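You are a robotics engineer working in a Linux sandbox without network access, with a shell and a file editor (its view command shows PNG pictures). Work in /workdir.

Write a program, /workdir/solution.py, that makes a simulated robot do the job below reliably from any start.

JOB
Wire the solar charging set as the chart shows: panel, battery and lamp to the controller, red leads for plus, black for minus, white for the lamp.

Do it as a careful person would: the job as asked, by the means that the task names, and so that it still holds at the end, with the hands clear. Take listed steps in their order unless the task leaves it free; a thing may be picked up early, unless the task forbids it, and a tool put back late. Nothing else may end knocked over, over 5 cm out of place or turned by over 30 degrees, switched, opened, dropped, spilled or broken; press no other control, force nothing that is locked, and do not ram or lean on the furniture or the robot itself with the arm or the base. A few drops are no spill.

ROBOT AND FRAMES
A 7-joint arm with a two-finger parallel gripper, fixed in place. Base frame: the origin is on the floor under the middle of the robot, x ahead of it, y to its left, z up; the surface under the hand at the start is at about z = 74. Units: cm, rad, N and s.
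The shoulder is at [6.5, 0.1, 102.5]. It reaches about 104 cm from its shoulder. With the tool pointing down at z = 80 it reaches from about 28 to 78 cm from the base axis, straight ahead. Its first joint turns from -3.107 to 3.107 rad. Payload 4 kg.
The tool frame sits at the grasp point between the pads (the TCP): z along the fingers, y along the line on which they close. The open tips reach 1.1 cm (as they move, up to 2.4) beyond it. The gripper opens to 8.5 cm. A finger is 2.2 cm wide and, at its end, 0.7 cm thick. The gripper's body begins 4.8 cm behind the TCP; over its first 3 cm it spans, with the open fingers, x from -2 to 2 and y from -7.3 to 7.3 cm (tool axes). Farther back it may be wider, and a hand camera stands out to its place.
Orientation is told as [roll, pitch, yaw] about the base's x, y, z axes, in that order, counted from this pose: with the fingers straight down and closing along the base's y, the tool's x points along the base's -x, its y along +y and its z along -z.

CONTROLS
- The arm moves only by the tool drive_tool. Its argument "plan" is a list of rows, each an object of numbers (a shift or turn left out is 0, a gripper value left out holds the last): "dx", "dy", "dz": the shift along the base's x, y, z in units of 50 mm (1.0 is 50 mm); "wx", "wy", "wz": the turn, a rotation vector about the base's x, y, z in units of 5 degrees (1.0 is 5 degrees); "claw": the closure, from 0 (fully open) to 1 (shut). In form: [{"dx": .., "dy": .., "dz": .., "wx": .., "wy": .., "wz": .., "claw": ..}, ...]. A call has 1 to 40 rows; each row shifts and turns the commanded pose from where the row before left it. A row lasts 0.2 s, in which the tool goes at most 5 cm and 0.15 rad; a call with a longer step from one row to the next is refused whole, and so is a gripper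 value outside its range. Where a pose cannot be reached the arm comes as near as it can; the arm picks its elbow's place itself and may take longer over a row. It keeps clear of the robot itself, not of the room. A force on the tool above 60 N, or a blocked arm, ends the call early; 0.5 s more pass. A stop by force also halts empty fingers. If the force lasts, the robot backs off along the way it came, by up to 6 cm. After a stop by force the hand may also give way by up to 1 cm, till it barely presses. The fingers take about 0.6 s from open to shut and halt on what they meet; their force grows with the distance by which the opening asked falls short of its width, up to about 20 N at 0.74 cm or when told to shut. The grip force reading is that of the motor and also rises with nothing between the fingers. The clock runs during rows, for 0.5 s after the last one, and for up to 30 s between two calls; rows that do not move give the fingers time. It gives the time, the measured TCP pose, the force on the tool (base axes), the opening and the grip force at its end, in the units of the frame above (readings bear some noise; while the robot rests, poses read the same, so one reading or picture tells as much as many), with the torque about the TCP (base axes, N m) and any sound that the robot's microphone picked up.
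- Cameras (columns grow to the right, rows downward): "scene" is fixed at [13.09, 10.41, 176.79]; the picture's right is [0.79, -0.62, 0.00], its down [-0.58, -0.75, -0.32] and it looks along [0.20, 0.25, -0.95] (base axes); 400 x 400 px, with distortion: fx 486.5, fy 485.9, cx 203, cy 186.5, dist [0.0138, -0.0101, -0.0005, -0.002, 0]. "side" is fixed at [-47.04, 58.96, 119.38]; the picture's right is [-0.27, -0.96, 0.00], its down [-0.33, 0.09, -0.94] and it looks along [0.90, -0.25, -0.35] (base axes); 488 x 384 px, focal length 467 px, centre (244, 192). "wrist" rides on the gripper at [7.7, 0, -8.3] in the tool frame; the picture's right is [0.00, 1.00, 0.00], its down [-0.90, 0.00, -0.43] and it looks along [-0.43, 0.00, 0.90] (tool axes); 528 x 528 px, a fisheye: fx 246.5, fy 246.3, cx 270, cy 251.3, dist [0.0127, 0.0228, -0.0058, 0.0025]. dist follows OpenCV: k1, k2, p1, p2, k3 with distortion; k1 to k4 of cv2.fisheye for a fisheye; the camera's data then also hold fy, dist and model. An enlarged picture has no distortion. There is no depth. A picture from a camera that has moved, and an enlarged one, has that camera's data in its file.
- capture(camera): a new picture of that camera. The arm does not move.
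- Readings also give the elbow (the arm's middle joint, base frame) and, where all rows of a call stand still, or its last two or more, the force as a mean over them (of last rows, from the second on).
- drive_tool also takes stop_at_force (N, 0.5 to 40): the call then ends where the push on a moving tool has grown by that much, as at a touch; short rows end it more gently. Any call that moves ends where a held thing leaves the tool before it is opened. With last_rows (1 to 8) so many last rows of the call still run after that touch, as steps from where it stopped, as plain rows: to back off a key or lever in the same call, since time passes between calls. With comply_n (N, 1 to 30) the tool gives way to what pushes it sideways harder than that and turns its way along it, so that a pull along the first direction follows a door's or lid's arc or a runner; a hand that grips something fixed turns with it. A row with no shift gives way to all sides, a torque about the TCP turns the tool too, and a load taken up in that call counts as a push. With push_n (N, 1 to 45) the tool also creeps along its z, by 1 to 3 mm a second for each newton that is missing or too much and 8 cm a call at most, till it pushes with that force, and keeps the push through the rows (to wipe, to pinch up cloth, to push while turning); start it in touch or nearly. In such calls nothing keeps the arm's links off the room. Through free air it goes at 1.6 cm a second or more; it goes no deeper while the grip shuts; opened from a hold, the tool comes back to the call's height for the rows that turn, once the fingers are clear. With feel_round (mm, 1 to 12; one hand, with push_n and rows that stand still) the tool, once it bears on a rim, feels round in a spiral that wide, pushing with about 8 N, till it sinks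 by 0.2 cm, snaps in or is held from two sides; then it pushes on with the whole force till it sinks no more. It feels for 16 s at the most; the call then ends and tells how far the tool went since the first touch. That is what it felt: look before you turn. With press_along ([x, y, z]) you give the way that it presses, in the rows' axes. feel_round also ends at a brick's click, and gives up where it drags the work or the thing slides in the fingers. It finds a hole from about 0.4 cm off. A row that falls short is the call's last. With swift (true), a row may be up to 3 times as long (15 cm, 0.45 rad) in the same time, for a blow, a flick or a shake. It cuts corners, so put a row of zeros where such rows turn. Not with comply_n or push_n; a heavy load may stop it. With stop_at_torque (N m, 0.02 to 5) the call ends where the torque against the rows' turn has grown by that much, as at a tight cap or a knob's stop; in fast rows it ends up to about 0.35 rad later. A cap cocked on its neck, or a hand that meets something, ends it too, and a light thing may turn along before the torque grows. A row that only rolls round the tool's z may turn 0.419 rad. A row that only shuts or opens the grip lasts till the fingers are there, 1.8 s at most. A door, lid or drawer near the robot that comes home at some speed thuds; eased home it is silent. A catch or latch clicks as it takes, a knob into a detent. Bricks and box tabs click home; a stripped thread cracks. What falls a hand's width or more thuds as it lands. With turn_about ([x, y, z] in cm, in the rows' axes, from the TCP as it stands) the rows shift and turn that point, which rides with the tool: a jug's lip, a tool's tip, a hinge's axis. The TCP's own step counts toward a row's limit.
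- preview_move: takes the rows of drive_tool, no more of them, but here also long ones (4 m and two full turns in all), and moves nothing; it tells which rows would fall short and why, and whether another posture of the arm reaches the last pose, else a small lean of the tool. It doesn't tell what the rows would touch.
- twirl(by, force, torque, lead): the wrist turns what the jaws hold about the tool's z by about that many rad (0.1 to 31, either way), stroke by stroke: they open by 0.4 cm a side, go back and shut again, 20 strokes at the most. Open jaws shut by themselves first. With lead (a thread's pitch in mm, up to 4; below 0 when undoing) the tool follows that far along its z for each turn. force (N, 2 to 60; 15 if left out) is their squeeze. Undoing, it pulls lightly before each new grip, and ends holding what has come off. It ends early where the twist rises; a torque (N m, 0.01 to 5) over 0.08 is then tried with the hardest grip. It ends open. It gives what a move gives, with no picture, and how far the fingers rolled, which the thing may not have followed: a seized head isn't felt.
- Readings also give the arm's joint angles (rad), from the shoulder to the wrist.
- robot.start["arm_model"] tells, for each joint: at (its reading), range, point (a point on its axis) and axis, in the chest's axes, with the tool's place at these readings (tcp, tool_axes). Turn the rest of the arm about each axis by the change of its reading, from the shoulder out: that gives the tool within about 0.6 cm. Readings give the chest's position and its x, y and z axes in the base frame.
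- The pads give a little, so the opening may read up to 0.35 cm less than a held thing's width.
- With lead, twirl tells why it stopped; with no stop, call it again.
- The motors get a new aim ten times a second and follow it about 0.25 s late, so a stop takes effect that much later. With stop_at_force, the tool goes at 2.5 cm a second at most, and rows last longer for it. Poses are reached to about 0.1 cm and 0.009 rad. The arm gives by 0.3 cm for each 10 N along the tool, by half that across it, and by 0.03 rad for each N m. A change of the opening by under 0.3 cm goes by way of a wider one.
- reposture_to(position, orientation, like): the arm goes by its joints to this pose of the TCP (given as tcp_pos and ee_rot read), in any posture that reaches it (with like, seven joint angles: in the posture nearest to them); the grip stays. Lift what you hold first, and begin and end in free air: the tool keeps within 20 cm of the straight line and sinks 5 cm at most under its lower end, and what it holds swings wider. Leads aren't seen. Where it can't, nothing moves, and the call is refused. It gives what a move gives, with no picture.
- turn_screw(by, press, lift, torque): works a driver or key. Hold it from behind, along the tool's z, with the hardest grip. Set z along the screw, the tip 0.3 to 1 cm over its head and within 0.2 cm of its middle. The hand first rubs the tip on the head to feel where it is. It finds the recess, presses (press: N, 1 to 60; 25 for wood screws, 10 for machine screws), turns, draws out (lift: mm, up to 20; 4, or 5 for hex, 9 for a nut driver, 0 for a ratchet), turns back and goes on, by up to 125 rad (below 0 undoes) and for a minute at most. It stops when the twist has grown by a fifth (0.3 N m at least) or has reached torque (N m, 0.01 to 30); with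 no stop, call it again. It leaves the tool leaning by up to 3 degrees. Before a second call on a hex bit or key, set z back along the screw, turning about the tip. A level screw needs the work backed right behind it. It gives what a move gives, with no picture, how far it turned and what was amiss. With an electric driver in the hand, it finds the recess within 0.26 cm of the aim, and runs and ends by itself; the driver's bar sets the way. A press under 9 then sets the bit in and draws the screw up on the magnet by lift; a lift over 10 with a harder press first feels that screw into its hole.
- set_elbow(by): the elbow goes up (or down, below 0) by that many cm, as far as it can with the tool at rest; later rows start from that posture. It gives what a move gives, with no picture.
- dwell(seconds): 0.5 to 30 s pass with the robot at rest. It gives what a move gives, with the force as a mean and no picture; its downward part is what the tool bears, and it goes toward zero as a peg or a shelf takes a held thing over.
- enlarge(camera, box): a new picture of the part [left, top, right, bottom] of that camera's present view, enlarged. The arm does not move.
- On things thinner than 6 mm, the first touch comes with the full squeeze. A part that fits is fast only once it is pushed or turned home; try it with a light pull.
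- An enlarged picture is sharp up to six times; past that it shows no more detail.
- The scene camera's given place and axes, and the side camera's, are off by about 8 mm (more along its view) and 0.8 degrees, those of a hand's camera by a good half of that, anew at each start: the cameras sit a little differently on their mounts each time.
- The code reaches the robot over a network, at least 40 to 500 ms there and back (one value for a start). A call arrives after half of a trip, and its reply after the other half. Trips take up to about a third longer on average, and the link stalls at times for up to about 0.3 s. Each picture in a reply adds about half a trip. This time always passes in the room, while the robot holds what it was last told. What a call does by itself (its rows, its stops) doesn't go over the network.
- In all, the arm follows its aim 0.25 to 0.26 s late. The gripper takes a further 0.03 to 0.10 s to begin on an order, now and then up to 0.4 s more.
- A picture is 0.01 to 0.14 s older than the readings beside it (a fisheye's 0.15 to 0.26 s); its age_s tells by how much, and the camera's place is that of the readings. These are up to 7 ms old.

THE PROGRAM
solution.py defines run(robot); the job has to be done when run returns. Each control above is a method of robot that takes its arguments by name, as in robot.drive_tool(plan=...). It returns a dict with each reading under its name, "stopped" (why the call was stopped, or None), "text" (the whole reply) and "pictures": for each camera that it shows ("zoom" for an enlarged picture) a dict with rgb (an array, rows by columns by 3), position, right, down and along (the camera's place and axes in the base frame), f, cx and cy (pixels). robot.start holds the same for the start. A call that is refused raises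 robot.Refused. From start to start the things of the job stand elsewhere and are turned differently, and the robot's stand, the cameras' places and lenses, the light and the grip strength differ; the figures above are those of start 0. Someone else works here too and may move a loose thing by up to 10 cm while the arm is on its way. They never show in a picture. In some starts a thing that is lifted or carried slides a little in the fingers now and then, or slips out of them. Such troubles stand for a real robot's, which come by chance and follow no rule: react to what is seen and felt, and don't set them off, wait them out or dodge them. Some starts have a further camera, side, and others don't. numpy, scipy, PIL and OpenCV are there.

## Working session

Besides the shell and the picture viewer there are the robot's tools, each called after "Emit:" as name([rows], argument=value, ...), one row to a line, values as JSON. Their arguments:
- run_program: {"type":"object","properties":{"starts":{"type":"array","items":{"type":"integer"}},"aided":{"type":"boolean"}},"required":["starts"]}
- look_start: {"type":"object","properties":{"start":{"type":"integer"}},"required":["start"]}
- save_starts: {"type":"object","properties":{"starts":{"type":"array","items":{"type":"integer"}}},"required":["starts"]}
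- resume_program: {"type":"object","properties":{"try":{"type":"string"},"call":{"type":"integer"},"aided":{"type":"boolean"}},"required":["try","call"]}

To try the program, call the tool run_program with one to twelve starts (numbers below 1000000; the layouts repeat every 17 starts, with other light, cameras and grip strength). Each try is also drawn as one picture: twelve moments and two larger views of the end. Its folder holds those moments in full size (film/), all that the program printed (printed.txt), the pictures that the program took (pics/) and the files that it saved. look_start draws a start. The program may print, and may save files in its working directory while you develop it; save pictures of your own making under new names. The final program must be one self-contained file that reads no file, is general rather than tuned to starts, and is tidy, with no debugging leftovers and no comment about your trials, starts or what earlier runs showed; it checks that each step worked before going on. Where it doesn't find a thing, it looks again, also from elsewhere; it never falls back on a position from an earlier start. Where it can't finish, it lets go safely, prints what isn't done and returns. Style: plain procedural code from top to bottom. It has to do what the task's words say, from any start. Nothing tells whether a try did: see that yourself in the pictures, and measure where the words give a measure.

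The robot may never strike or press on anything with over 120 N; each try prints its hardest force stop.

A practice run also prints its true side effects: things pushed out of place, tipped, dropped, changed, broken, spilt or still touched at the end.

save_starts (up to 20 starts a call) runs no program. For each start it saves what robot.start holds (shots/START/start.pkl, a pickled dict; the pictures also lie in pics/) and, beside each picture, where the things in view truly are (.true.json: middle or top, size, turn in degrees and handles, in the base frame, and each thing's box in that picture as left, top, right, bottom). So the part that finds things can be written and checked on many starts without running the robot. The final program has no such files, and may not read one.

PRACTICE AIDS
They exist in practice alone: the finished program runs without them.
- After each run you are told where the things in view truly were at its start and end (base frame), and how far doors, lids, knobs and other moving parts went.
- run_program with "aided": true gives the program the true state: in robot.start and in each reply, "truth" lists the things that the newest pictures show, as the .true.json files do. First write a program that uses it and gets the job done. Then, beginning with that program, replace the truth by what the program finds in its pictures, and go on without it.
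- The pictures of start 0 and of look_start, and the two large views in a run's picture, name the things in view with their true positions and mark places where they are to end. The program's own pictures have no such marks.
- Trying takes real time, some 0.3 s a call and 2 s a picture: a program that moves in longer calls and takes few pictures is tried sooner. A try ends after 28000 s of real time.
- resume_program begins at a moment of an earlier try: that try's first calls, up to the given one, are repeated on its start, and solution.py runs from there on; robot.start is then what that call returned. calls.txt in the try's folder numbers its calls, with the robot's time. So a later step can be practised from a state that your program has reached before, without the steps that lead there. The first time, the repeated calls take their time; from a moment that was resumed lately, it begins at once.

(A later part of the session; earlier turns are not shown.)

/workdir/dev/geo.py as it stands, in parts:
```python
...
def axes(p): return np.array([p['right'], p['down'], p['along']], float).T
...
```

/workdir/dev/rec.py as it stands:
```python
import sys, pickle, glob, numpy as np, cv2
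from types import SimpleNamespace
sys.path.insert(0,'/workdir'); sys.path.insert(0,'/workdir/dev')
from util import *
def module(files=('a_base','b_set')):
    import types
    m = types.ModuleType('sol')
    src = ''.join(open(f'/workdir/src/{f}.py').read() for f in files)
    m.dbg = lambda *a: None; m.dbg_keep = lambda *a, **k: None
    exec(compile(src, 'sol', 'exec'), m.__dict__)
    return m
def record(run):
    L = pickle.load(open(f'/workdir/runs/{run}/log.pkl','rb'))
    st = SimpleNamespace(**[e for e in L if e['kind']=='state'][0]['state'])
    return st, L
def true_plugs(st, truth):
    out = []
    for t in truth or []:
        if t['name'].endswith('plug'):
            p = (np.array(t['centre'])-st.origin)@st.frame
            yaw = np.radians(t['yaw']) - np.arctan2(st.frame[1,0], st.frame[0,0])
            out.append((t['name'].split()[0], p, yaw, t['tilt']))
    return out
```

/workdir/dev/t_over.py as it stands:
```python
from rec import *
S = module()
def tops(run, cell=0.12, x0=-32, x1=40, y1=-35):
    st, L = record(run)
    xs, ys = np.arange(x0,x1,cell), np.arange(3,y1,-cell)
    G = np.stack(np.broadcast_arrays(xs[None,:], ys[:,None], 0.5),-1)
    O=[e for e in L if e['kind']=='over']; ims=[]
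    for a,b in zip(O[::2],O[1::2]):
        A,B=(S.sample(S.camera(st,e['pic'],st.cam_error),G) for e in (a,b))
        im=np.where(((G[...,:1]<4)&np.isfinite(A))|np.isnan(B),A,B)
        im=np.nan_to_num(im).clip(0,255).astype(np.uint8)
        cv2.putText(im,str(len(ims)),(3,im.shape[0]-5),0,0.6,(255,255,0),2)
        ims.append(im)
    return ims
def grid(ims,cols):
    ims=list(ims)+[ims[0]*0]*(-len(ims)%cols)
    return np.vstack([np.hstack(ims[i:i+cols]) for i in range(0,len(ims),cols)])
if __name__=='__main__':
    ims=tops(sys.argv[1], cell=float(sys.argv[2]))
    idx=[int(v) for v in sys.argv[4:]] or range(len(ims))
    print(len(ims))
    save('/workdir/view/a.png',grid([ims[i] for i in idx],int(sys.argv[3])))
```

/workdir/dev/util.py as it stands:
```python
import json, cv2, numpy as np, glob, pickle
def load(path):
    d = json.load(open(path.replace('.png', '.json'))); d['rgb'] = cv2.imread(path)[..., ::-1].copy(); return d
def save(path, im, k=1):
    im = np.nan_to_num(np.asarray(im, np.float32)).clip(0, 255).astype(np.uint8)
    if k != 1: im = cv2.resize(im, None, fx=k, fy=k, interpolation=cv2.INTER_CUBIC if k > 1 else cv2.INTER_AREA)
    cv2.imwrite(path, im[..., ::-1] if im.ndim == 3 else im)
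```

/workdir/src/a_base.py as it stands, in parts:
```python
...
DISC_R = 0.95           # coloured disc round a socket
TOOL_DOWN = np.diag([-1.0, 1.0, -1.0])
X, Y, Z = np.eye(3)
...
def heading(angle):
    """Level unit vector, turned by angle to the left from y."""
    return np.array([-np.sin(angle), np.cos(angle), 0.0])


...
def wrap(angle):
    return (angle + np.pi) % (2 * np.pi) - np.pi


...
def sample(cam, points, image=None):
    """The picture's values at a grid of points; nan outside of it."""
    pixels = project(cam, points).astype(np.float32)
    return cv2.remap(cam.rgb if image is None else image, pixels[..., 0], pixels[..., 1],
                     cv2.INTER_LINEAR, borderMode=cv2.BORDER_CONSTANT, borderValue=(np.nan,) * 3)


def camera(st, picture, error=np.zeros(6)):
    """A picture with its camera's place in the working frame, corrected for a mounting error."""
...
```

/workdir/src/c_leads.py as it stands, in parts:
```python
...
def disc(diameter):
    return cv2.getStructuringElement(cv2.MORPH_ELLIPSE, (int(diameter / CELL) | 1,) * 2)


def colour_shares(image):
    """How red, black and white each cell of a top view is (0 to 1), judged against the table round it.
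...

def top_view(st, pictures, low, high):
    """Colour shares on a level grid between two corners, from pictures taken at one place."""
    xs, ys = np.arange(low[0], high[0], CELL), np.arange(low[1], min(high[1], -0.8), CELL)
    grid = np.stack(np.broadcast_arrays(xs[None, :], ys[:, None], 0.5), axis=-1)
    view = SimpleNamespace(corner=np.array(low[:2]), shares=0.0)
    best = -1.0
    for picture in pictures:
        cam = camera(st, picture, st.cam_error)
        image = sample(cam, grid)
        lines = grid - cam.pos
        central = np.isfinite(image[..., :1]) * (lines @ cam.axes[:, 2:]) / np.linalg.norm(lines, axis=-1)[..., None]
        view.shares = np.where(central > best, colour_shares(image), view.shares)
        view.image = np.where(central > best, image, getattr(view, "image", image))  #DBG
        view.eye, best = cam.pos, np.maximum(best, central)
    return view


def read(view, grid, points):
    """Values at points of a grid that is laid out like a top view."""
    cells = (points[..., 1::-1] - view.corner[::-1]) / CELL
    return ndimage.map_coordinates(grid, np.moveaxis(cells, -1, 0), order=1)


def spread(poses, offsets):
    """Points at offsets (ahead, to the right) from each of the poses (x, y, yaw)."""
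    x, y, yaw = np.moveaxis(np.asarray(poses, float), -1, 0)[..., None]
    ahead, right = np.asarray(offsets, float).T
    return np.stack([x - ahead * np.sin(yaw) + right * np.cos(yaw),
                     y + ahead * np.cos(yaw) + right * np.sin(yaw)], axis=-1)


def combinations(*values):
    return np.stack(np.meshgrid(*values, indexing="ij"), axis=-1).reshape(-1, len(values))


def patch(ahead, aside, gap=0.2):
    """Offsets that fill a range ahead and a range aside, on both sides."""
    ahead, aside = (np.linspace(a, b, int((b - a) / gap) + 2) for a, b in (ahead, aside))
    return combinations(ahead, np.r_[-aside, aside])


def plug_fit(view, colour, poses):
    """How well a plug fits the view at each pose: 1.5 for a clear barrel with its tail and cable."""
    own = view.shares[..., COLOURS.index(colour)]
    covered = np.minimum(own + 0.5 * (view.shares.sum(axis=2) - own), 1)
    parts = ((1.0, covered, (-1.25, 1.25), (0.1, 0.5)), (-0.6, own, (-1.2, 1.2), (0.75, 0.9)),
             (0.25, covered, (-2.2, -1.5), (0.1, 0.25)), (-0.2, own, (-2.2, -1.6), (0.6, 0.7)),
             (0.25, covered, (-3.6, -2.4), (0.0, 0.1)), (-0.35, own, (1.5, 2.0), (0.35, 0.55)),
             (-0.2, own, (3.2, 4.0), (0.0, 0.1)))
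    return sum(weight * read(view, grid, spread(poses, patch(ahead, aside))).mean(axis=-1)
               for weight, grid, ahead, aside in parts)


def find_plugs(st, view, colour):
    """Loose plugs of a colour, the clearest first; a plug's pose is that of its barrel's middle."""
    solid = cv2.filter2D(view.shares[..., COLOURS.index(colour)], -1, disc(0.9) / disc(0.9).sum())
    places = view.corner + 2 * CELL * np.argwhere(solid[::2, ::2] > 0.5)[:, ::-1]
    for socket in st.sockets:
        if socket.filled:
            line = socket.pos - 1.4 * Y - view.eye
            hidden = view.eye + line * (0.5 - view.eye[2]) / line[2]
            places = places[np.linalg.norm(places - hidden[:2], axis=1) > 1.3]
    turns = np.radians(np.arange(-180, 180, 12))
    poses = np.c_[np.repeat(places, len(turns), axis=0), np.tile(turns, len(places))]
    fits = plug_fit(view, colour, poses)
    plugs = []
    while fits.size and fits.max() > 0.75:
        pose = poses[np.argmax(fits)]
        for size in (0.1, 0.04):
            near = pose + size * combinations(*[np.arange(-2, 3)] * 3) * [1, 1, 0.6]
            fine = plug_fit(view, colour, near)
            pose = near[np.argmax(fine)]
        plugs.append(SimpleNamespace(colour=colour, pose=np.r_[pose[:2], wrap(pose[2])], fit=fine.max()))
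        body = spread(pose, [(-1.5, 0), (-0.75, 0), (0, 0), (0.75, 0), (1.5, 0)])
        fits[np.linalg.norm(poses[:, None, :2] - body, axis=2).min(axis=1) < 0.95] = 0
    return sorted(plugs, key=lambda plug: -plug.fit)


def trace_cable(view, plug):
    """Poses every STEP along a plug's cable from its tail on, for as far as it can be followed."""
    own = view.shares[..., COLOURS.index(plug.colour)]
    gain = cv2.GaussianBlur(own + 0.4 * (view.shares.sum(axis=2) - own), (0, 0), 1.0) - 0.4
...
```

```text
008_start5 6.4s  extra red [ 34.2 -15.7   3.1] 0.90 extra red [ 27.5 -14.9   3.1] 0.89 extra black [  4.5 -32.6   1.6] 1.14 extra black [ 16.7 -32.8  -1.7] 1.03 extra black [ 12.5 -32.8  -1.7] 0.96 extra black [  9.1 -32.8   1.7] 0.96 extra black [ -9.9 -17.5   2.9] 0.91 extra black [ -8.7 -13.6  -0.4] 0.89 extra black [16.7 -7.  -3.1] 0.89 extra black [23.4 -7.7 -3.1] 0.86 extra white [ 32.4 -32.6  -1.6] 1.23 extra white [  1.6 -32.6  -1.6] 1.20 extra white [ -4.1 -32.6   1.6] 1.18 extra white [ 26.3 -32.6   1.6] 1.15 extra white [ 28.7 -32.5   1.4] 1.00 extra white [ 11.  -14.3   2.7] 0.98 extra white [ -0.7 -32.5   1.4] 0.96 extra white [  5.1 -10.9   2.7] 0.95
008_start8 7.1s  extra red [16.2 -7.7  2.9] 0.97 extra red [23.  -8.9  3.1] 0.89 extra black [  6.1 -32.5  -1.5] 1.12 extra black [ -5.1 -32.6   1.6] 1.10 extra black [  3.6 -32.8   1.7] 0.96 extra black [ -2.4 -32.8  -1.7] 0.91 extra white [-18.1 -32.6   1.6] 1.16 extra white [ -8.  -32.6  -1.6] 1.15 extra white [  5.8 -14.3  -2.7] 0.99 extra white [-12.4 -32.8  -1.7] 0.94 extra white [-14.7 -32.8   1.7] 0.94 extra white [ 12.4 -12.   -2.5] 0.91 extra white [ 13.2 -14.7  -2.7] 0.86
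008_start8 3.6s  extra black [-14.6 -32.6   1.6] 1.16 extra black [ -3.4 -32.5  -1.5] 1.08 extra black [ -9.9 -32.8  -1.7] 0.96 extra black [ -7.7 -32.8  -1.7] 0.92 extra white [-29.5 -32.6   1.6] 1.20 extra white [-17.6 -32.6  -1.6] 1.19 extra white [-23.7 -32.5  -1.5] 0.98 extra white [ 12.3 -12.1  -2.9] 0.97 extra white [-21.5 -32.5  -1.4] 0.97 extra white [-25.9 -32.5   1.4] 0.96 extra white [  5.8 -14.5  -2.7] 0.93
008_start8 7.4s  extra red [23.1 -8.7  3. ] 0.96 extra red [16.1 -7.7  2.9] 0.93 extra black [ 15.4 -32.6  -1.6] 1.16 extra black [  4.6 -32.6   1.6] 1.09 extra black [ 12.8 -32.8   1.7] 0.96 extra black [ 10.1 -32.8   1.7] 0.92 extra black [ -7.6 -10.3   0.3] 0.92 extra black [-1.  -8.4  0.3] 0.89 extra black [ 17.3 -21.2   0.4] 0.88 extra black [ -6.8 -12.8  -2.7] 0.87 extra black [ -5.3 -16.7  -2.7] 0.87 extra black [  7.9 -32.8   1.7] 0.86 extra white [ 32.1 -32.6  -1.6] 1.22 extra white [ -4.4 -32.6   1.6] 1.17 extra white [  1.5 -32.6  -1.6] 1.16 extra white [ 28.9 -32.5   1.4] 1.04 extra white [  5.8 -14.3  -2.7] 1.00 extra white [ -1.4 -32.8  -1.7] 0.94 extra white [ 26.1 -32.6   1.6] 0.94 extra white [ 12.4 -11.9  -2.5] 0.91 extra white [ 13.6 -16.   -2.8] 0.89
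< truncated lines 31-34 >
...te [-15.2 -32.9  -1.7] 0.87 extra white [-18.1 -32.9   1.7] 0.87 extra white [-26.2 -32.9   1.7] 0.86 extra white [-10.7 -32.9   1.7] 0.86 extra white [-23.9 -32.9  -1.7] 0.86 extra white [-20.5 -32.9   1.7] 0.86
010_start0_8 8.0s  extra red [23.4 -7.3  2.9] 0.97 extra red [29.8 -9.5  2.9] 0.94 extra black [ -3.4 -16.5   2.9] 1.04 extra black [ 20.6 -17.7   0.4] 0.99 extra black [ -3.3 -32.5   1.5] 0.99 extra black [ -2.8 -14.2  -0.2] 0.96 extra black [ 21.8 -20.2  -2.7] 0.93 extra black [ 14.2 -32.8  -1.6] 0.89 extra black [ 11.9 -32.5  -1.5] 0.87 extra black [ 19.5 -13.7  -3. ] 0.86 extra white [ 35.4 -32.6  -1.6] 1.12 extra white [ -6.2 -32.5  -1.5] 1.04 extra white [-29.6 -32.5   1.5] 1.03 extra white [ 24.1 -32.6   1.6] 1.01 extra white [  6.5 -10.5   3. ] 0.97 extra white [-1.1 -8.3  2.9] 0.96 extra white [ 31.6 -32.8   1.7] 0.93 extra white [ 29.3 -32.8   1.7] 0.91 extra white [ 27.1 -32.8  -1.7] 0.90 extra white [-19.8 -32.9   1.7] 0.87 extra white [-16.9 -32.9  -1.7] 0.87 extra white [-14.6 -32.9  -1.7] 0.87 extra white [ -9.3 -32.9   1.7] 0.86 extra white [-22.1 -32.9   1.7] 0.86 extra white [-25.1 -32.9  -1.7] 0.86 extra white [-11.5 -32.9   1.7] 0.85
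010_start0_10 8.8s  extra red [23.4 -7.4  2.9] 0.95 extra red [29.8 -9.5  2.9] 0.94 extra black [ -3.6 -15.9   2.8] 1.08 extra black [ -3.3 -32.5   1.5] 0.99 extra black [ 20.6 -17.7   0.4] 0.98 extra black [ 21.8 -20.2  -2.7] 0.94 extra black [ 19.5 -13.7  -3. ] 0.92 extra black [ -3.1 -13.5  -0.1] 0.91 extra black [ 14.1 -32.8  -1.6] 0.88 extra black [ 11.7 -32.5  -1.5] 0.86 extra black [  7.8 -32.6   1.5] 0.86 extra white [ 35.5 -32.6  -1.6] 1.11 extra white [-29.7 -32.6   1.6] 1.06 extra white [ -6.2 -32.5  -1.5] 1.06 extra white [ 24.1 -32.6   1.6] 1.00 extra white [ 33.3 -32.6  -1.6] 0.97 extra white [  6.5 -10.5   3. ] 0.96 extra white [-1.4 -8.3  2.7] 0.94 extra white [ 30.7 -32.8   1.7] 0.91 extra white [ 28.5 -32.8   1.7] 0.90 extra white [-13.9 -32.9  -1.7] 0.87 extra white [ -9.  -32.9   1.7] 0.87 extra white [-18.1 -32.9   1.7] 0.87 extra white [-20.7 -32.9   1.7] 0.87 extra white [-11.8 -32.5  -1.5] 0.87 extra white [-25.1 -32.9  -1.7] 0.86
010_start0_12 8.5s  extra red [23.4 -7.3  2.9] 0.97 extra red [29.8 -9.5  2.9] 0.94 extra black [ -3.7 -15.9   2.8] 1.15 extra black [ -3.1 -13.9  -0.2] 1.01 extra black [ -3.1 -32.5   1.5] 0.98 extra black [ 20.6 -17.8   0.4] 0.98 extra black [ 21.8 -20.2  -2.7] 0.94 extra black [ 14.2 -32.8  -1.6] 0.89 extra black [ 11.9 -32.5  -1.5] 0.89 extra black [ 19.5 -13.5  -3. ] 0.89 extra white [ 35.4 -32.6  -1.6] 1.11 extra white [ -6.1 -32.6  -1.6] 1.06 extra white [-29.6 -32.5   1.5] 1.04 extra white [ 24.1 -32.6   1.6] 1.01 extra white [ 33.3 -32.6  -1.6] 0.98 extra white [  6.5 -10.5   3. ] 0.97 extra white [-1.5 -8.1  2.7] 0.97 extra white [-27.4 -32.7   1.6] 0.94 extra white [ 30.2 -32.8   1.7] 0.93 extra white [ 28.1 -32.8   1.7] 0.91 extra white [-15.  -32.9  -1.7] 0.87 extra white [-19.1 -32.9   1.7] 0.86 extra white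 [-10.6 -32.9   1.7] 0.86 extra white [-21.3 -32.9   1.7] 0.86 extra white [-24.3 -32.9  -1.7] 0.86
010_start0_14 8.8s  extra red [23.4 -7.5  2.9] 0.95 extra red [29.8 -9.5  2.9] 0.94 extra black [ -3.9 -16.    2.9] 1.14 extra black [ 20.6 -17.8   0.4] 0.99 extra black [ -3.3 -32.5   1.5] 0.99 extra black [ -3.4 -13.4  -0.1] 0.95 extra black [ 21.8 -20.3  -2.7] 0.94 extra black [ 11.8 -32.5  -1.5] 0.88 extra black [ 19.5 -13.6  -3. ] 0.88 extra black [ 14.2 -32.8  -1.6] 0.86 extra white [ 35.5 -32.6  -1.6] 1.09 extra white [-29.5 -32.6   1.6] 1.07 extra white [ -6.2 -32.5  -1.5] 1.03 extra white [ 24.1 -32.6   1.6] 0.99 extra white [  6.5 -10.5   3. ] 0.98 extra white [-1.6 -8.1  2.7] 0.96 extra white [ 33.3 -32.6  -1.6] 0.95 extra white [ 31.  -32.8   1.7] 0.90 extra white [ 26.5 -32.8  -1.7] 0.89 extra white [-15.1 -32.9  -1.7] 0.88 extra white [-25.4 -32.9  -1.7] 0.87 extra white [-17.9 -32.9   1.7] 0.87 extra white [-20.3 -32.9   1.7] 0.86 extra white [ -9.5 -32.9   1.7] 0.85 extra white [-12.9 -32.9  -1.7] 0.85
010_start0_16 8.4s  odd black [-4.8 -3.8 -0.5] 1.15 extra red [ 18.7 -17.2   2.8] 1.17 extra red [ 19.5 -14.2  -0.1] 1.02 extra red [22.2 -7.1  2.8] 0.95 extra black [ -3.9 -16.    2.8] 1.13 extra black [ 18.7 -10.7  -3.1] 0.99 extra black [ -3.1 -32.5   1.5] 0.98 extra black [ -3.4 -13.4  -0.1] 0.94 extra black [ 14.3 -32.8  -1.6] 0.88 extra black [ 11.9 -32.5  -1.5] 0.87 extra black [  8.1 -32.6   1.5] 0.86 extra white [ 35.5 -32.6  -1.6] 1.11 extra white [ -6.1 -32.5  -1.5] 1.03 extra white [-29.6 -32.5   1.5] 1.02 extra white [ 24.1 -32.6   1.6] 1.00 extra white [  6.5 -10.5   3. ] 0.98 extra white [ 33.3 -32.6  -1.6] 0.96 extra white [-1.5 -8.1  2.7] 0.95 extra white [ 30.1 -32.8   1.7] 0.91 extra white [ 27.9 -32.8   1.7] 0.90 extra white [-14.8 -32.9  -1.7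] 0.87 extra white [-18.1 -32.9   1.7] 0.85 extra white [ -8.7 -32.9   1.7] 0.85
010_start0_18 7.9s  extra black [ -3.8 -15.8   2.8] 1.11 extra black [ -3.3 -32.5   1.5] 1.01 extra black [ -3.3 -13.3  -0.1] 0.92 extra black [ 14.1 -32.8  -1.6] 0.87 extra white [ 35.5 -32.6  -1.6] 1.10 extra white [-29.7 -32.6   1.6] 1.08 extra white [ -6.3 -32.6  -1.6] 1.07 extra white [ 24.  -32.6   1.6] 1.00 extra white [ 33.3 -32.6  -1.6] 0.96 extra white [ 31.  -32.8   1.7] 0.91 extra white [ 28.7 -32.8   1.7] 0.89 extra white [-1.5 -8.1  2.7] 0.89 extra white [-15.1 -32.8  -1.7] 0.89 extra white [-18.9 -32.8   1.7] 0.88 extra white [-21.1 -32.8   1.7] 0.87 extra white [-25.3 -32.9  -1.7] 0.87 extra white [ -9.7 -32.9   1.7] 0.87 extra white [-12.9 -32.8  -1.7] 0.86
010_start3_0 9.7s  extra black [  7.7 -32.6  -1.6] 0.99 extra black [ -9.8 -32.7   1.6] 0.94 extra black [ -7.  -32.8   1.7] 0.93 extra black [  2.4 -32.8   1.7] 0.91 extra black [  4.7 -32.6   1.5] 0.89 extra black [ -3.  -32.8  -1.7] 0.87 extra black [23.5 -9.9 -2.4] 0.87 extra black [  0.8 -12.1  -2.7] 0.86 extra white [ 37.4 -32.6  -1.6] 1.19 extra white [ 22.6 -32.6   1.6] 1.09 extra white [-13.1 -32.6  -1.6] 1.08 extra white [-29.6 -32.6   1.6] 1.04 extra white [ 30.6 -32.5   1.5] 0.98 extra white [ 33.5 -32.5  -1.5] 0.98 extra white [  3.5 -14.1  -2.8] 0.98 extra white [ 28.  -32.8   1.7] 0.96 extra white [ 25.5 -32.8  -1.7] 0.95 extra white [ 10.1 -12.5  -2.8] 0.95 extra white [-16.6 -32.8   1.7] 0.88 extra white [-18.9 -32.8   1.7] 0.87 extra white [-22.8 -32.8  -1.7] 0.86 extra white [-26.9 -32.8   1.7] 0.86
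010_start3_2 9.0s  odd white [  2.9 -12.    0.3] 1.03 extra red [-21.9  -2.2   0. ] 0.93 extra black [  7.5 -32.5  -1.5] 1.00 extra black [-10.3 -32.6   1.6] 0.96 extra black [ -7.2 -32.8   1.7] 0.91 extra black [ -3.3 -32.8  -1.7] 0.90 extra black [  2.7 -32.8   1.7] 0.90 extra black [-1.  -8.3 -2.6] 0.87 extra black [ 23.5 -10.   -2.4] 0.87 extra black [  0.7 -12.   -2.7] 0.86 extra white [ 37.4 -32.6  -1.6] 1.22 extra white [ 22.5 -32.6   1.6] 1.10 extra white [-29.5 -32.6   1.6] 1.09 extra white [-12.9 -32.6  -1.6] 1.08 extra white [ 34.5 -32.5  -1.4] 1.00 extra white [ 30.4 -32.5   1.4] 0.99 extra white [ 28.1 -32.5   1.4] 0.98 extra white [ 24.7 -32.5   1.4] 0.97 extra white [-27.2 -32.6   1.6] 0.92 extra white [-22.3 -32.5   1.5] 0.90 extra white [-17.7 -32.8   1.7] 0.89 extra white [-15.2 -32.8   1.7] 0.89 extra white [-20.2 -32.8   1.7] 0.89 extra white [-25.1 -32.8   1.7] 0.88
010_start3_4 10.0s  odd black [-8.9 -8.2  0.5] 1.12 extra red [-9.  -8.5 -3.1] 0.88 extra red [-21.9  -1.8   0.1] 0.85 extra black [  7.3 -32.6  -1.6] 0.99 extra black [ -9.9 -32.7   1.6] 0.96 extra black [  2.1 -32.8   1.7] 0.91 extra black [  4.3 -32.6   1.5] 0.90 extra black [ -3.8 -32.6  -1.5] 0.87 extra black [  0.7 -12.   -2.7] 0.86 extra black [ -7.7 -32.6   1.6] 0.86 extra white [ 37.4 -32.6  -1.6] 1.20 extra white [ 22.2 -32.6   1.6] 1.09 extra white [-13.1 -32.6  -1.6] 1.08 extra white [-29.7 -32.6   1.6] 1.06 extra white [ 30.  -32.5   1.5] 0.99 extra white [ 34.6 -32.5  -1.4] 0.99 extra white [ 32.5 -32.5   1.4] 0.98 extra white [ 27.8 -32.8   1.7] 0.96 extra white [  3.3 -14.1  -3. ] 0.96 extra white [ 10.1 -12.5  -2.8] 0.96 extra white [ 25.1 -32.8  -1.7] 0.96 extra white [-27.4 -32.7   1.6] 0.94 extra white [-17.9 -32.8   1.7] 0.88 extra white [-20.1 -32.8   1.7] 0.86 extra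 white [-24.7 -32.8   1.7] 0.86
010_start3_6 9.9s  odd black [-10.   -7.7   0.2] 1.02 extra red [-9.6 -9.   3. ] 0.98 extra red [-21.9  -1.8   0.1] 0.86 extra black [  7.6 -32.5  -1.5] 0.96 extra black [ -8.3 -13.3   0.4] 0.95 extra black [-10.3 -32.6   1.6] 0.92 extra black [  2.6 -32.8   1.7] 0.91 extra black [ -7.2 -32.8   1.7] 0.90 extra black [ -7.3 -15.5  -2.7] 0.88 extra black [ -3.3 -32.8  -1.7] 0.88 extra black [23.5 -9.8 -2.4] 0.87 extra white [ 37.4 -32.6  -1.6] 1.20 extra white [ 22.5 -32.6   1.6] 1.08 extra white [-13.1 -32.6  -1.6] 1.07 extra white [-29.5 -32.6   1.6] 1.06 extra white [ 29.2 -32.5   1.5] 1.00 extra white [ 34.9 -32.5  -1.5] 0.99 extra white [ 32.7 -32.5   1.4] 0.98 extra white [ 27.1 -32.8   1.7] 0.96 extra white [ 10.1 -12.5  -2.8] 0.95 extra white [-17.4 -32.8   1.7] 0.88 extra white [-27.2 -32.5   1.5] 0.87 extra white [-21.1 -32.8  -1.7] 0.87 extra white [-24.7 -32.8   1.7] 0.87
010_start3_8 9.2s  MISS white [  2.9 -12.1   0.7] extra red [-8.9 -7.2 -0.1] 0.91 extra red [-9.3 -9.3  3. ] 0.87 extra red [-21.9  -1.8   0.1] 0.85 extra red [-8.8 -2.2  0. ] 0.85 extra black [  7.5 -32.5  -1.5] 0.98 extra black [ -9.9 -32.7   1.6] 0.96 extra black [  2.7 -32.8   1.7] 0.91 extra black [ -3.3 -32.8  -1.7] 0.91 extra black [ -7.3 -32.8   1.7] 0.89 extra black [23.5 -9.9 -2.4] 0.87 extra black [ -7.4 -15.2  -2.7] 0.86 extra black [ -8.7 -12.2   0.4] 0.86 extra white [ 37.4 -32.6  -1.6] 1.20 extra white [ 22.4 -32.6   1.6] 1.10 extra white [-12.9 -32.6  -1.6] 1.07 extra white [-29.5 -32.6   1.6] 1.07 extra white [ 33.9 -32.5  -1.4] 1.00 extra white [ 31.3 -32.5   1.4] 0.98 extra white [ 29.1 -32.5   1.5] 0.98 extra white [ 26.9 -32.8   1.7] 0.97 extra white [ 10.1 -12.5  -2.8] 0.95 extra white [-27.2 -32.7   1.6] 0.93 extra white [-15.2 -32.8   1.7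] 0.89 extra white [-17.5 -32.8   1.7] 0.88 extra white [-21.3 -32.8  -1.7] 0.87 extra white [-23.8 -32.8   1.7] 0.87
010_start3_10 7.4s  odd white [  3.2 -13.    0.2] 0.92 extra black [  7.4 -32.6  -1.6] 0.98 extra black [-10.  -32.7   1.6] 0.94 extra black [  2.9 -32.6   1.5] 0.91 extra black [ 18.1 -13.9  -2.4] 0.88 extra black [ -3.9 -32.8  -1.7] 0.86 extra black [ -7.2 -32.8   1.7] 0.86 extra black [  0.7 -32.8   1.7] 0.86 extra white [ 37.4 -32.6  -1.6] 1.20 extra white [ 22.3 -32.6   1.6] 1.08 extra white [-13.  -32.6  -1.6] 1.08 extra white [-29.6 -32.5   1.5] 1.04 extra white [ 30.1 -32.5   1.5] 0.99 extra white [ 34.6 -32.5  -1.4] 0.99 extra white [ 32.3 -32.5   1.4] 0.98 extra white [ 27.9 -32.8   1.7] 0.97 extra white [ 10.1 -12.5  -2.8] 0.96 extra white [ 25.4 -32.8  -1.7] 0.95 extra white [-27.3 -32.7   1.6] 0.92 extra white [-17.  -32.8   1.7] 0.88 extra white [-22.1 -32.5  -1.5] 0.88 extra white [-24.4 -32.8   1.7] 0.87 extra white [-19.5 -32.8   1.7] 0.87
010_start3_12 7.4s  odd red [ 24.1 -18.4  -2. ] 1.46 extra red [ 22.1 -17.5   1.2] 0.95 extra red [-21.9  -2.    0.1] 0.88 extra black [  7.5 -32.6  -1.6] 0.98 extra black [ 18.7 -15.   -2.6] 0.97 extra black [ -9.9 -32.7   1.6] 0.95 extra black [  2.7 -32.8   1.7] 0.91 extra black [ -7.2 -32.8   1.7] 0.89 extra black [ -3.1 -32.8  -1.7] 0.88 extra black [-4.9 -2.2  0. ] 0.85 extra white [ 37.4 -32.6  -1.6] 1.19 extra white [-13.1 -32.6  -1.6] 1.09 extra white [ 22.4 -32.6   1.6] 1.09 extra white [-29.6 -32.6   1.6] 1.06 extra white [ 34.3 -32.5  -1.5] 0.98 extra white [ 28.9 -32.5   1.5] 0.98 extra white [ 31.7 -32.5   1.4] 0.97 extra white [ 26.7 -32.8   1.7] 0.96 extra white [-27.2 -32.7   1.6] 0.93 extra white [-15.3 -32.8   1.7] 0.89 extra white [-17.5 -32.8   1.7] 0.88 extra white [-19.7 -32.8   1.7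] 0.87 extra white [-22.1 -32.8  -1.7] 0.87 extra white [-24.8 -32.8   1.7] 0.87
010_start3_14 7.6s  odd red [ 2.3 -5.4 -2.5] 1.18 extra black [  7.5 -32.6  -1.6] 1.02 extra black [-10.3 -32.6   1.6] 0.95 extra black [  2.  -32.8   1.7] 0.93 extra black [ -7.2 -32.8   1.7] 0.91 extra black [ -2.9 -32.8  -1.7] 0.90 extra black [  5.1 -32.8   1.7] 0.89 extra black [-5.  -2.2  0. ] 0.88 extra white [ 37.4 -32.6  -1.6] 1.23 extra white [ 22.6 -32.6   1.6] 1.10 extra white [-13.1 -32.6  -1.6] 1.10 extra white [-29.6 -32.6   1.6] 1.08 extra white [ 35.  -32.5  -1.4] 1.01 extra white [ 30.8 -32.5   1.4] 1.00 extra white [ 28.5 -32.5   1.4] 1.00 extra white [ 26.3 -32.5   1.4] 0.98 extra white [  3.3 -14.1  -2.9] 0.96 extra white [ 10.1 -12.5  -2.8] 0.96 extra white [-27.2 -32.6   1.6] 0.92 extra white [-15.3 -32.8   1.7] 0.90 extra white [-18.2 -32.8   1.7] 0.90 extra white [-20.5 -32.8   1.7] 0.89 extra white [-23.8 -32.8   1.7] 0.89
010_start3_36 6.2s  odd red [12.  -3.  -2.5] 1.22 extra red [-21.9  -2.    0.1] 0.89 extra red [17.3 -2.2 -0.4] 0.87 extra black [  7.5 -32.6  -1.6] 0.99 extra black [  2.8 -32.8   1.7] 0.94 extra black [-10.3 -32.6   1.6] 0.92 extra black [ -7.2 -32.8   1.7] 0.91 extra black [ -3.5 -32.8  -1.7] 0.88 extra white [ 37.4 -32.6  -1.6] 1.21 extra white [ 22.4 -32.6   1.6] 1.08 extra white [-12.9 -32.6  -1.6] 1.08 extra white [-29.6 -32.6   1.6] 1.08 extra white [ 11.4 -10.4  -2.7] 1.03 extra white [ 34.6 -32.5  -1.4] 0.99 extra white [ 30.2 -32.5   1.4] 0.99 extra white [ 27.9 -32.5   1.4] 0.97 extra white [ 24.7 -32.5   1.4] 0.97 extra white [ 8.2 -2.2 -0.1] 0.97 extra white [-27.2 -32.6   1.6] 0.91 extra white [-15.6 -32.8   1.7] 0.89 extra white [-21.3 -32.8  -1.7] 0.89 extra white [-24.4 -32.8   1.7] 0.89 extra white [-18.  -32.8   1.7] 0.88
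010_start3_38 8.1s  extra red [17.4 -2.2 -0.1] 1.02 extra red [ 15.4 -12.7  -2.5] 0.99 extra black [  7.6 -32.6  -1.6] 0.98 extra black [ -9.9 -32.7   1.6] 0.93 extra black [  2.8 -32.8   1.7] 0.90 extra black [ -7.2 -32.8   1.7] 0.89 extra black [ 17.9 -14.4  -2.4] 0.87 extra black [ -4.  -32.8  -1.7] 0.86 extra black [23.6 -9.  -2.3] 0.86 extra white [ 37.4 -32.6  -1.6] 1.20 extra white [ 22.5 -32.6   1.6] 1.09 extra white [-12.7 -32.8  -1.6] 1.05 extra white [-29.5 -32.5   1.5] 1.02 extra white [ 33.8 -32.5  -1.4] 0.99 extra white [ 31.2 -32.5   1.5] 0.98 extra white [ 8.3 -2.2  0. ] 0.98 extra white [ 28.9 -32.5   1.5] 0.98 extra white [ 26.7 -32.8   1.7] 0.96 extra white [31.7 -2.2 -0.2] 0.89 extra white [-18.6 -32.8   1.7] 0.87 extra white [-25.4 -32.9   1.7] 0.86 extra white [-16.3 -32.8   1.7] 0.85
red 86 mean [ 0.27 -0.03 -0.45  1.41] sd [0.1  0.08 3.56 0.06] min [-1.000e-02 -2.200e-01 -3.058e+01  1.180e+00] max [0.48 0.16 1.06 1.48]
black 140 mean [ 0.3  -0.03  0.04  1.35] sd [0.13 0.1  0.94 0.08] min [-0.05 -0.31 -3.91  1.02] max [0.76 0.26 3.59 1.46]
white 77 mean [-0.08  0.02 -0.53  1.43] sd [0.16 0.08 0.8  0.09] min [-0.49 -0.2  -1.91  0.92] max [0.96 0.24 2.04 1.49]
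real	6m40.130s
user	4m49.582s
sys	1m19.302s
```

View /workdir/view/a.png

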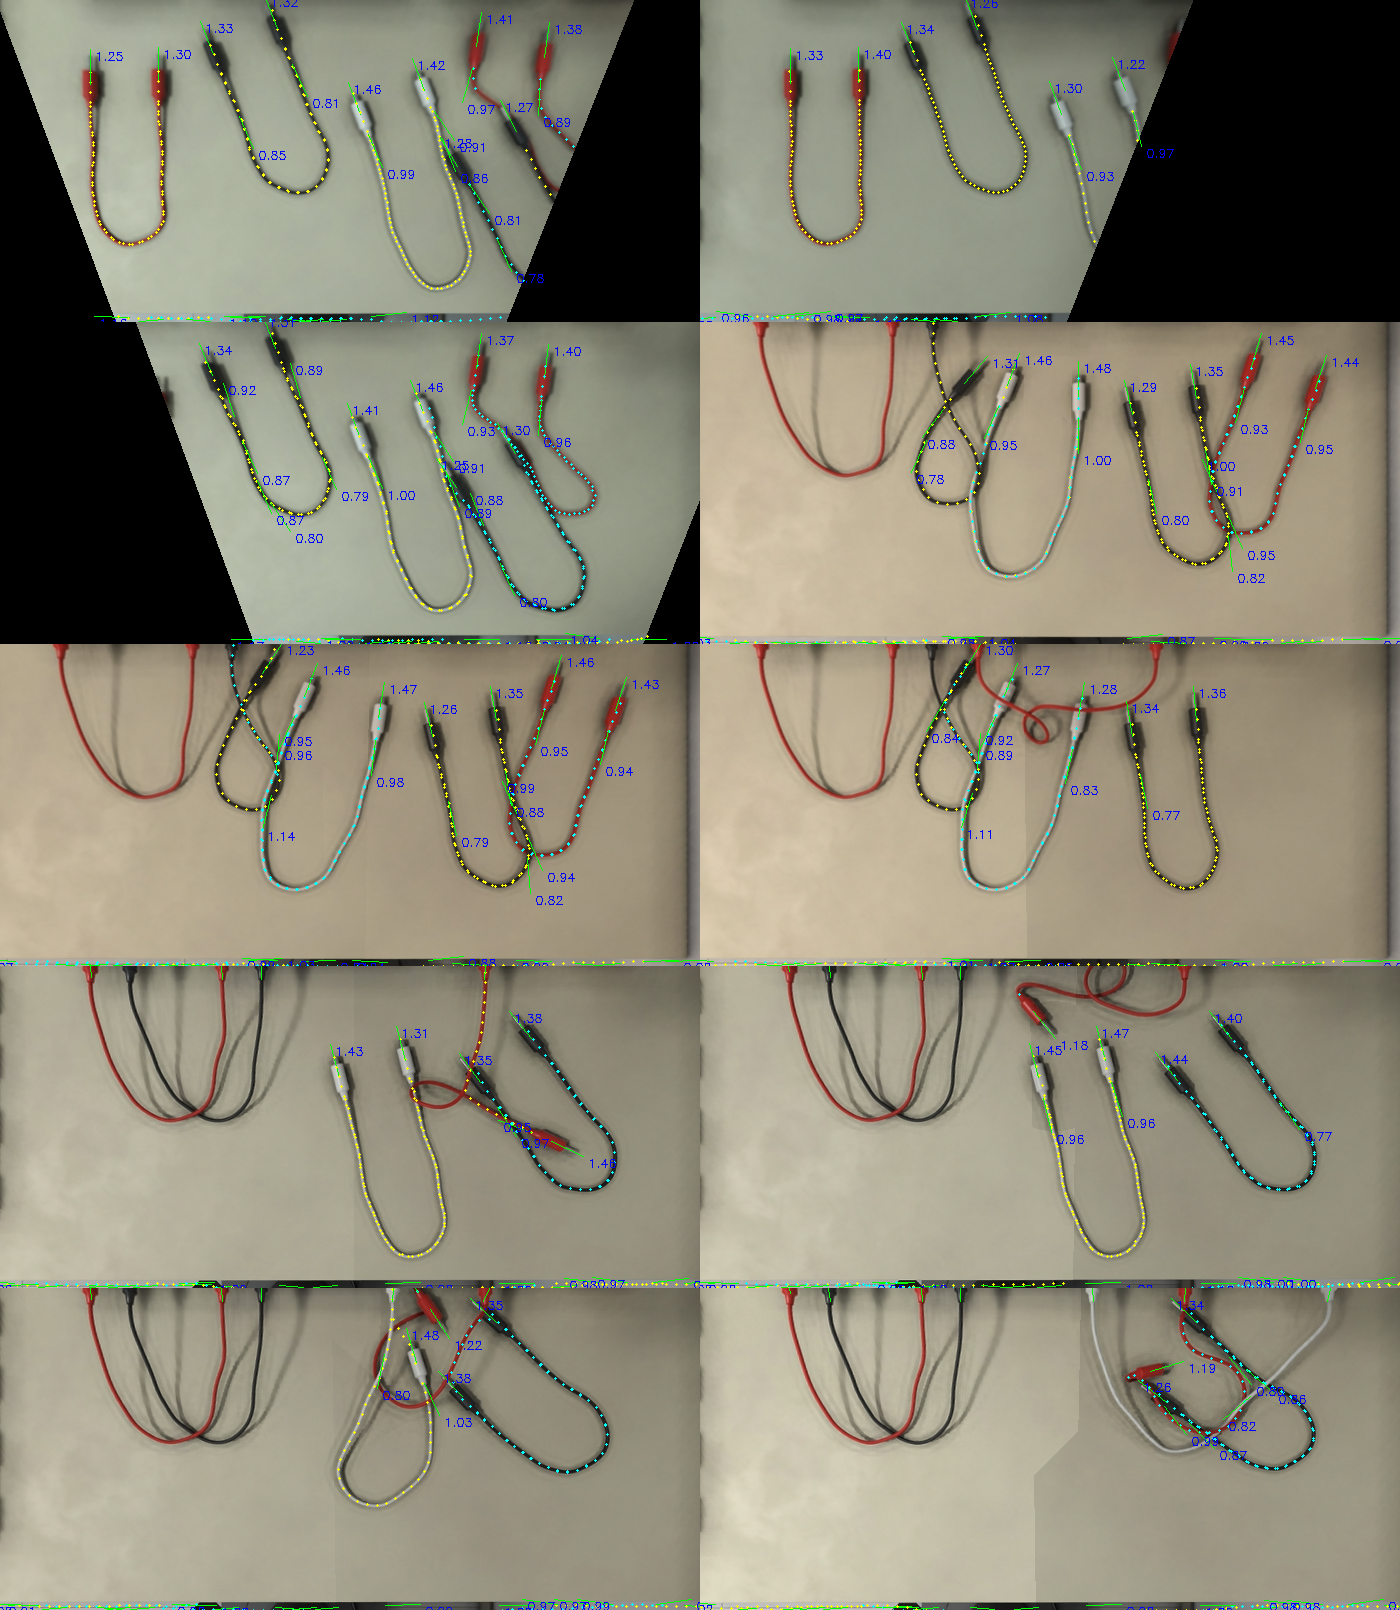

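```bash
cd /workdir && python3 - <<'E'
p='src/c_leads.py'; s=open(p).read()
a=s.index('def top_view'); b=s.index('def read(')
s=s[:a]+'''def top_view(st, pictures, low, high, z=0.5):
    """Colour shares on a level grid between two corners, from pictures taken at one place."""
    xs, ys = np.arange(low[0], high[0], CELL), np.arange(low[1], min(high[1], -0.8), CELL)
    grid = np.stack(np.broadcast_arrays(xs[None, :], ys[:, None], z), axis=-1)
    shares, best = 0.0, -1.0
    shown = 0  #DBG
    for picture in pictures:
        cam = camera(st, picture, st.cam_error)
        image = sample(cam, grid)
        lines = (grid - cam.pos) / np.linalg.norm(grid - cam.pos, axis=-1, keepdims=True)
        central = np.isfinite(image[..., :1]) * (lines @ cam.axes[:, 2:])
        shares = np.where(central > best, colour_shares(image), shares)
        shown = np.where(central > best, image, shown)  #DBG
        best = np.maximum(best, central)
    own = dict(zip(COLOURS, np.moveaxis(shares, -1, 0)))
    others = {colour: shares.sum(axis=2) - share for colour, share in own.items()}
    st.shown = shown  #DBG
    return SimpleNamespace(corner=grid[0, 0, :2], z=z, eye=cam.pos, own=own, others=others)


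'''+s[b:]
a=s.index('def plug_fit')
s=s[:a]+'''def plug_fit(view, colour, poses):
    """How well a plug fits the view at each pose: 1.5 for a clear barrel with its tail and cable."""
    def share(grids, ahead, aside):
        return read(view, grids[colour], spread(poses, patch(ahead, aside))).mean(axis=-1)

    barrel, tail, cable = (share(view.own, *part) + 0.5 * share(view.others, *part) for part in (
        ((-1.25, 1.25), (0.1, 0.5)), ((-2.2, -1.5), (0.1, 0.25)), ((-3.6, -2.4), (0.0, 0.1))))
    flanks, shoulders, front, beyond = (share(view.own, *part) for part in (
        ((-1.2, 1.2), (0.75, 0.9)), ((-2.2, -1.6), (0.6, 0.7)), ((1.5, 2.0), (0.35, 0.55)), ((3.2, 4.0), (0, 0.1))))
    return barrel ** 2 + 0.25 * (tail + cable) - 0.6 * flanks - 0.35 * front - 0.2 * (shoulders + beyond)


def find_plugs(st, view, colour, near=None):
    """Loose plugs of a colour, the clearest first; a plug's pose is that of its barrel's middle."""
    solid = cv2.filter2D(view.own[colour], -1, disc(1.1) / disc(1.1).sum())
    places = view.corner + 2 * CELL * np.argwhere(solid[::2, ::2] > 0.5)[:, ::-1]
    places = places[places[:, 1] > -TABLE_DEPTH]
    if near is not None:
        places = places[np.linalg.norm(places - near[:2], axis=1) < 2.5]
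    for socket in st.sockets:
        for out in (1.0, 2.0, 3.0) if socket.filled else ():
            line = socket.pos - out * Y - view.eye
            hidden = view.eye + line * (view.z - view.eye[2]) / line[2]
            places = places[np.linalg.norm(places - hidden[:2], axis=1) > 1.0]
    turns = np.radians(np.arange(-180, 180, 12))
    poses = np.c_[np.repeat(places, len(turns), axis=0), np.tile(turns, len(places))]
    fits = plug_fit(view, colour, poses)
    plugs = []
    while fits.size and fits.max() > 0.6 and len(plugs) < 8:
        pose = poses[np.argmax(fits)]
        fits[np.argmax(fits)] = 0
        for size in (0.1, 0.04):
            trials = pose + size * combinations(*[np.arange(-2, 3)] * 3) * [1, 1, 0.6]
            fine = plug_fit(view, colour, trials)
            pose = trials[np.argmax(fine)]
        plugs.append(SimpleNamespace(colour=colour, pose=np.r_[pose[:2], wrap(pose[2])], fit=fine.max()))
        body = spread(pose, [(ahead, 0) for ahead in np.arange(-3, 2, 0.75)])
        fits[np.linalg.norm(poses[:, None, :2] - body, axis=2).min(axis=1) < 0.95] = 0
    return sorted((plug for plug in plugs if plug.fit > 0.75), key=lambda plug: -plug.fit)


def trace_cable(view, plug, length):
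    """Poses every STEP along a plug's cable from its tail on, for as far as it can be followed."""
    gain = cv2.GaussianBlur(view.own[plug.colour] + 0.4 * view.others[plug.colour], (0, 0), 1.0) - 0.4
    bends = np.linspace(-0.36, 0.36, 9)
    paths = np.r_[spread(plug.pose, [(-TAIL, 0)])[0], plug.pose[2]][None, None]
    scores, best = np.zeros(1), (0.0, paths[0])
    for _ in range(int(length / STEP)):
        parents = np.repeat(np.arange(len(paths)), len(bends))
        turns = np.tile(bends, len(paths))
        poses = paths[parents, -1] + turns[:, None] * Z
        points = spread(poses, [(-STEP / 2, 0), (-STEP, 0)])
        poses[:, :2] = points[:, 1]
        scores = scores[parents] + read(view, gain, points).mean(axis=1) - 6 * turns ** 2
        order = np.argsort(-scores)
        distinct = np.sort(np.unique(np.round(poses[order] / 0.15), axis=0, return_index=True)[1])
        keep = order[distinct[:150]]
        paths, scores = np.concatenate([paths[parents[keep]], poses[keep, None]], axis=1), scores[keep]
        if scores[0] > best[0]:
            best = scores[0], paths[0]
        if scores[0] < best[0] - 3:
            break
    return best[1]


def link(a, b):
    """Evidence that two plugs are the ends of one lead: the traced cables, and lying side by side."""
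    evidence = 0.0
    for one, other in ((a, b), (b, a)):
        behind = spread(other.pose, [(-TAIL - 1, 0)])
        arrives = ((np.linalg.norm(one.cable[:, :2] - behind, axis=1) < 0.7)
                   & (np.cos(one.cable[:, 2] - other.pose[2]) < -0.8))
        evidence += arrives[int(22 / STEP):].any()
    beside = spread(a.pose, [(0, -7), (0, 7)]) - b.pose[:2]
    apart = np.linalg.norm(beside, axis=1).min() / 2 + abs(wrap(a.pose[2] - b.pose[2])) / 0.4
    return evidence + 0.8 * np.exp(-apart ** 2)


def loose_leads(st, view, colour):
    """The loose plugs of a colour grouped by lead, from left to right; None if that is not certain."""
    count = sum(socket.colour == colour and not socket.filled for socket in st.sockets)
    plugs = find_plugs(st, view, colour)[:count]
    if len(plugs) < count:
        return None
    if count <= 2:
        return [plugs]
    for plug in plugs:
        plug.cable = trace_cable(view, plug, 45)
    splits = [([plugs[0], plugs[i]], plugs[1:i] + plugs[i + 1:]) for i in range(1, count)]
    splits += [(plugs[1:], plugs[:1])] if count == 3 else []
    evidence = [sum(link(*lead) for lead in split if len(lead) == 2) for split in splits]
    second, first = np.argsort(evidence)[-2:]
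    if evidence[first] < evidence[second] + 0.4:
        return None
    return sorted(splits[first], key=lambda lead: np.mean([plug.pose[0] for plug in lead]))


def clutter(view, plug):
    """Top view of all that is not this plug or the near part of its cable (0 or 1)."""
    body, pin = np.zeros((2, *view.own[plug.colour].shape), np.uint8)
    for mask, points, width in ((body, spread(plug.pose, [(0.8, 0), (-1.1, 0)]), 1.9),
                                (body, spread(plug.pose, [(0, 0), (-TAIL, 0)]), 1.3),
                                (body, plug.cable[:int(12 / STEP), :2], 1.1),
                                (pin, spread(plug.pose, [(1.5, 0), (TIP[plug.colour], 0)]), 1.2)):
        cells = np.round((points - view.corner) / CELL).astype(np.int32)
        cv2.polylines(mask, [cells], False, 1, int(width / CELL))
    others = view.others[plug.colour]
    across = cv2.morphologyEx((others > 0.6).astype(np.uint8), cv2.MORPH_OPEN, np.ones((3, 3)))
    around = cv2.morphologyEx((view.own[plug.colour] + others > 0.45).astype(np.uint8), cv2.MORPH_OPEN, np.ones((2, 2)))
    return (np.where(body, across, around) * (1 - pin)).astype(np.float32)
'''
open(p,'w').write(s)

p='src/a_base.py'; s=open(p).read()
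s=s.replace('''TOOL_DOWN = np.diag''','''TABLE_DEPTH = 30.0      # free table in front of the sockets
SIDE_ROOM = 13.0        # free space beyond the outer sockets
COLOURS = ("red", "black", "white")
# The chart, in sockets counted from the left: panel + -, controller's panel + -,
# battery + - and lamp, battery + -, lamp.
CHART = (("panel", (0, 1, 2, 3)), ("battery", (4, 5, 7, 8)), ("lamp", (6, 9)))

# A plug, measured from the middle of its barrel.
BARREL = 1.2            # diameter
CABLE = 0.4             # diameter
TIP = {"red": 2.9, "black": 2.9, "white": 2.3}
TAIL = 2.2
HOME = 1.4              # from the socket's face when it is pushed home

LEAN = 0.26             # keeps the hand off the modules while it plugs
MAX_YAW = 1.95          # keeps the hand camera off the modules
FINGER = 2.38           # nearly shut tips beyond the TCP
CELL = 0.1              # grid of the top views
STEP = 0.5              # between the points of a traced cable
TOOL_DOWN = np.diag''')
open(p,'w').write(s)
E
grep -h "^touch" runs/010_start0/dbg.txt runs/010_start3/dbg.txt | awk '{printf "%.2f/%s ", $2, $4}'; grep -h origin runs/010_start*/dbg.txt
cat > dev/t_plugs.py <<'E'
from rec import *
from t_over import grid
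import time
S = module(('a_base','b_set','c_leads'))
def draw(v,shown,plugs):
    a=np.ascontiguousarray(np.nan_to_num(shown).clip(0,255).astype(np.uint8))
    px=lambda p: tuple(int(round(c)) for c in (p[:2]-v.corner)/0.1)
    txt=[]
    for p in plugs:
        q=S.spread(p.pose,[(0,0),(3.5,0)]); cv2.line(a,px(q[0]),px(q[1]),(0,255,0),1); txt.append((px(q[1]),'%.2f'%p.fit))
        for c in getattr(p,'cable',[])[::2]: cv2.circle(a,px(c),1,(0,255,255) if p.pose[2]*1e4%2>1 else (255,255,0),-1)
    a=np.ascontiguousarray(a[::-1])
    for (x,y),t in txt: cv2.putText(a,t,(x+5,a.shape[0]-y+10),0,0.4,(0,0,255),1)
    return a
def sets(runs):
    for run in runs:
        st,L=record(run); E=[e for e in L if e['kind']=='over']
        for i in range(0,len(E),2):
            if run=='010_start3' and 16<=i<=34: continue
            for s,f in zip(st.sockets,E[i]['filled']): s.filled=f
            yield run+'_%d'%i,st,E[i:i+2]
if __name__=='__main__':
  errs=[]; extra=[]; t0=time.time(); n=0
  for name,st,E in sets(sys.argv[1:]):
    n+=1
    v=S.top_view(st,[e['pic'] for e in E],(st.sockets[0].pos[0]-11,-35),(st.sockets[-1].pos[0]+10,0))
    plugs=[p for c in S.COLOURS for p in S.find_plugs(st,v,c)]
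    T={tuple(np.round(t[1],1)):t for e in E for t in true_plugs(st,e['truth']) if t[1][2]<3}.values()
    used=set(); msg=''
    for c,p,y,tilt in T:
        m=[(np.linalg.norm(q.pose[:2]-p[:2]),i) for i,q in enumerate(plugs) if q.colour==c]
        if m and min(m)[0]<1.2:
            q=plugs[min(m)[1]]; used.add(min(m)[1]); h=S.heading(q.pose[2])[:2]; d=p[:2]-q.pose[:2]
            errs.append((S.COLOURS.index(c),d@h,d@[h[1],-h[0]],np.degrees(S.wrap(2*(y-q.pose[2]))/2),q.fit))
            if q.fit<1.0: msg+=f' weak {c} {np.round(q.pose,1)} {q.fit:.2f}'
        else: msg+=f' MISS {c} {np.round(p,1)}'
    for i,q in enumerate(plugs):
        if i not in used:
            extra.append(q.fit)
            if q.fit>0.95: msg+=f' extra {q.colour} {np.round(q.pose,1)} {q.fit:.2f}'
    if msg: print(name,msg[:170])
  errs=np.array(errs); np.set_printoptions(suppress=True)
  for c in range(3): e=errs[errs[:,0]==c,1:]; print(S.COLOURS[c],len(e),'mean',e.mean(0).round(2),'sd',e.std(0).round(2),'min',e.min(0).round(2))
  print(len(extra),'extras', (time.time()-t0)/n)
E
cd dev && python3 t_plugs.py 010_start0 010_start3 | tail -20
```

```text
2.71/1.21 2.72/1.19 2.69/1.26 3.77/0.0 4.55/0.0 4.47/0.0 4.44/0.0 2.69/1.21 2.71/1.19 2.66/1.24 2.65/1.21 2.66/1.24 2.96/0.02 2.98/1.18 2.66/1.24 2.67/1.21 2.64/1.23 2.98/1.21 2.91/2.14 2.98/1.2 2.66/2.36 3.09/0.02 4.43/0.0 4.47/0.0 4.36/0.0 2.65/1.25 2.64/1.2 origin [40.34 45.12 73.88] -44.98908496234629 
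origin [49.11 36.47 73.93] -45.041606958251215 
010_start0_12  extra black [ -3.7 -15.8   2.8] 0.97
010_start0_16  extra black [ -3.8 -15.7   2.8] 0.96
010_start3_2  weak white [  2.9 -12.1   0.3] 0.90
010_start3_4  weak black [-9.  -8.2  0.5] 0.90
010_start3_6  weak black [-10.   -7.6   0.2] 0.85
010_start3_8  MISS white [  2.9 -12.1   0.7]
010_start3_10  MISS white [  2.9 -12.1   0.7]
red 39 mean [ 0.31 -0.07 -1.02  1.37] sd [0.08 0.08 5.39 0.09] min [  0.    -0.18 -31.96   1.07]
black 61 mean [ 0.38 -0.06  0.08  1.26] sd [0.12 0.07 0.65 0.12] min [ 0.14 -0.22 -1.82  0.85]
white 35 mean [ 0.02  0.01 -0.5   1.41] sd [0.17 0.04 0.77 0.13] min [-0.09 -0.05 -1.45  0.9 ]
8 extras 4.004239571094513
```

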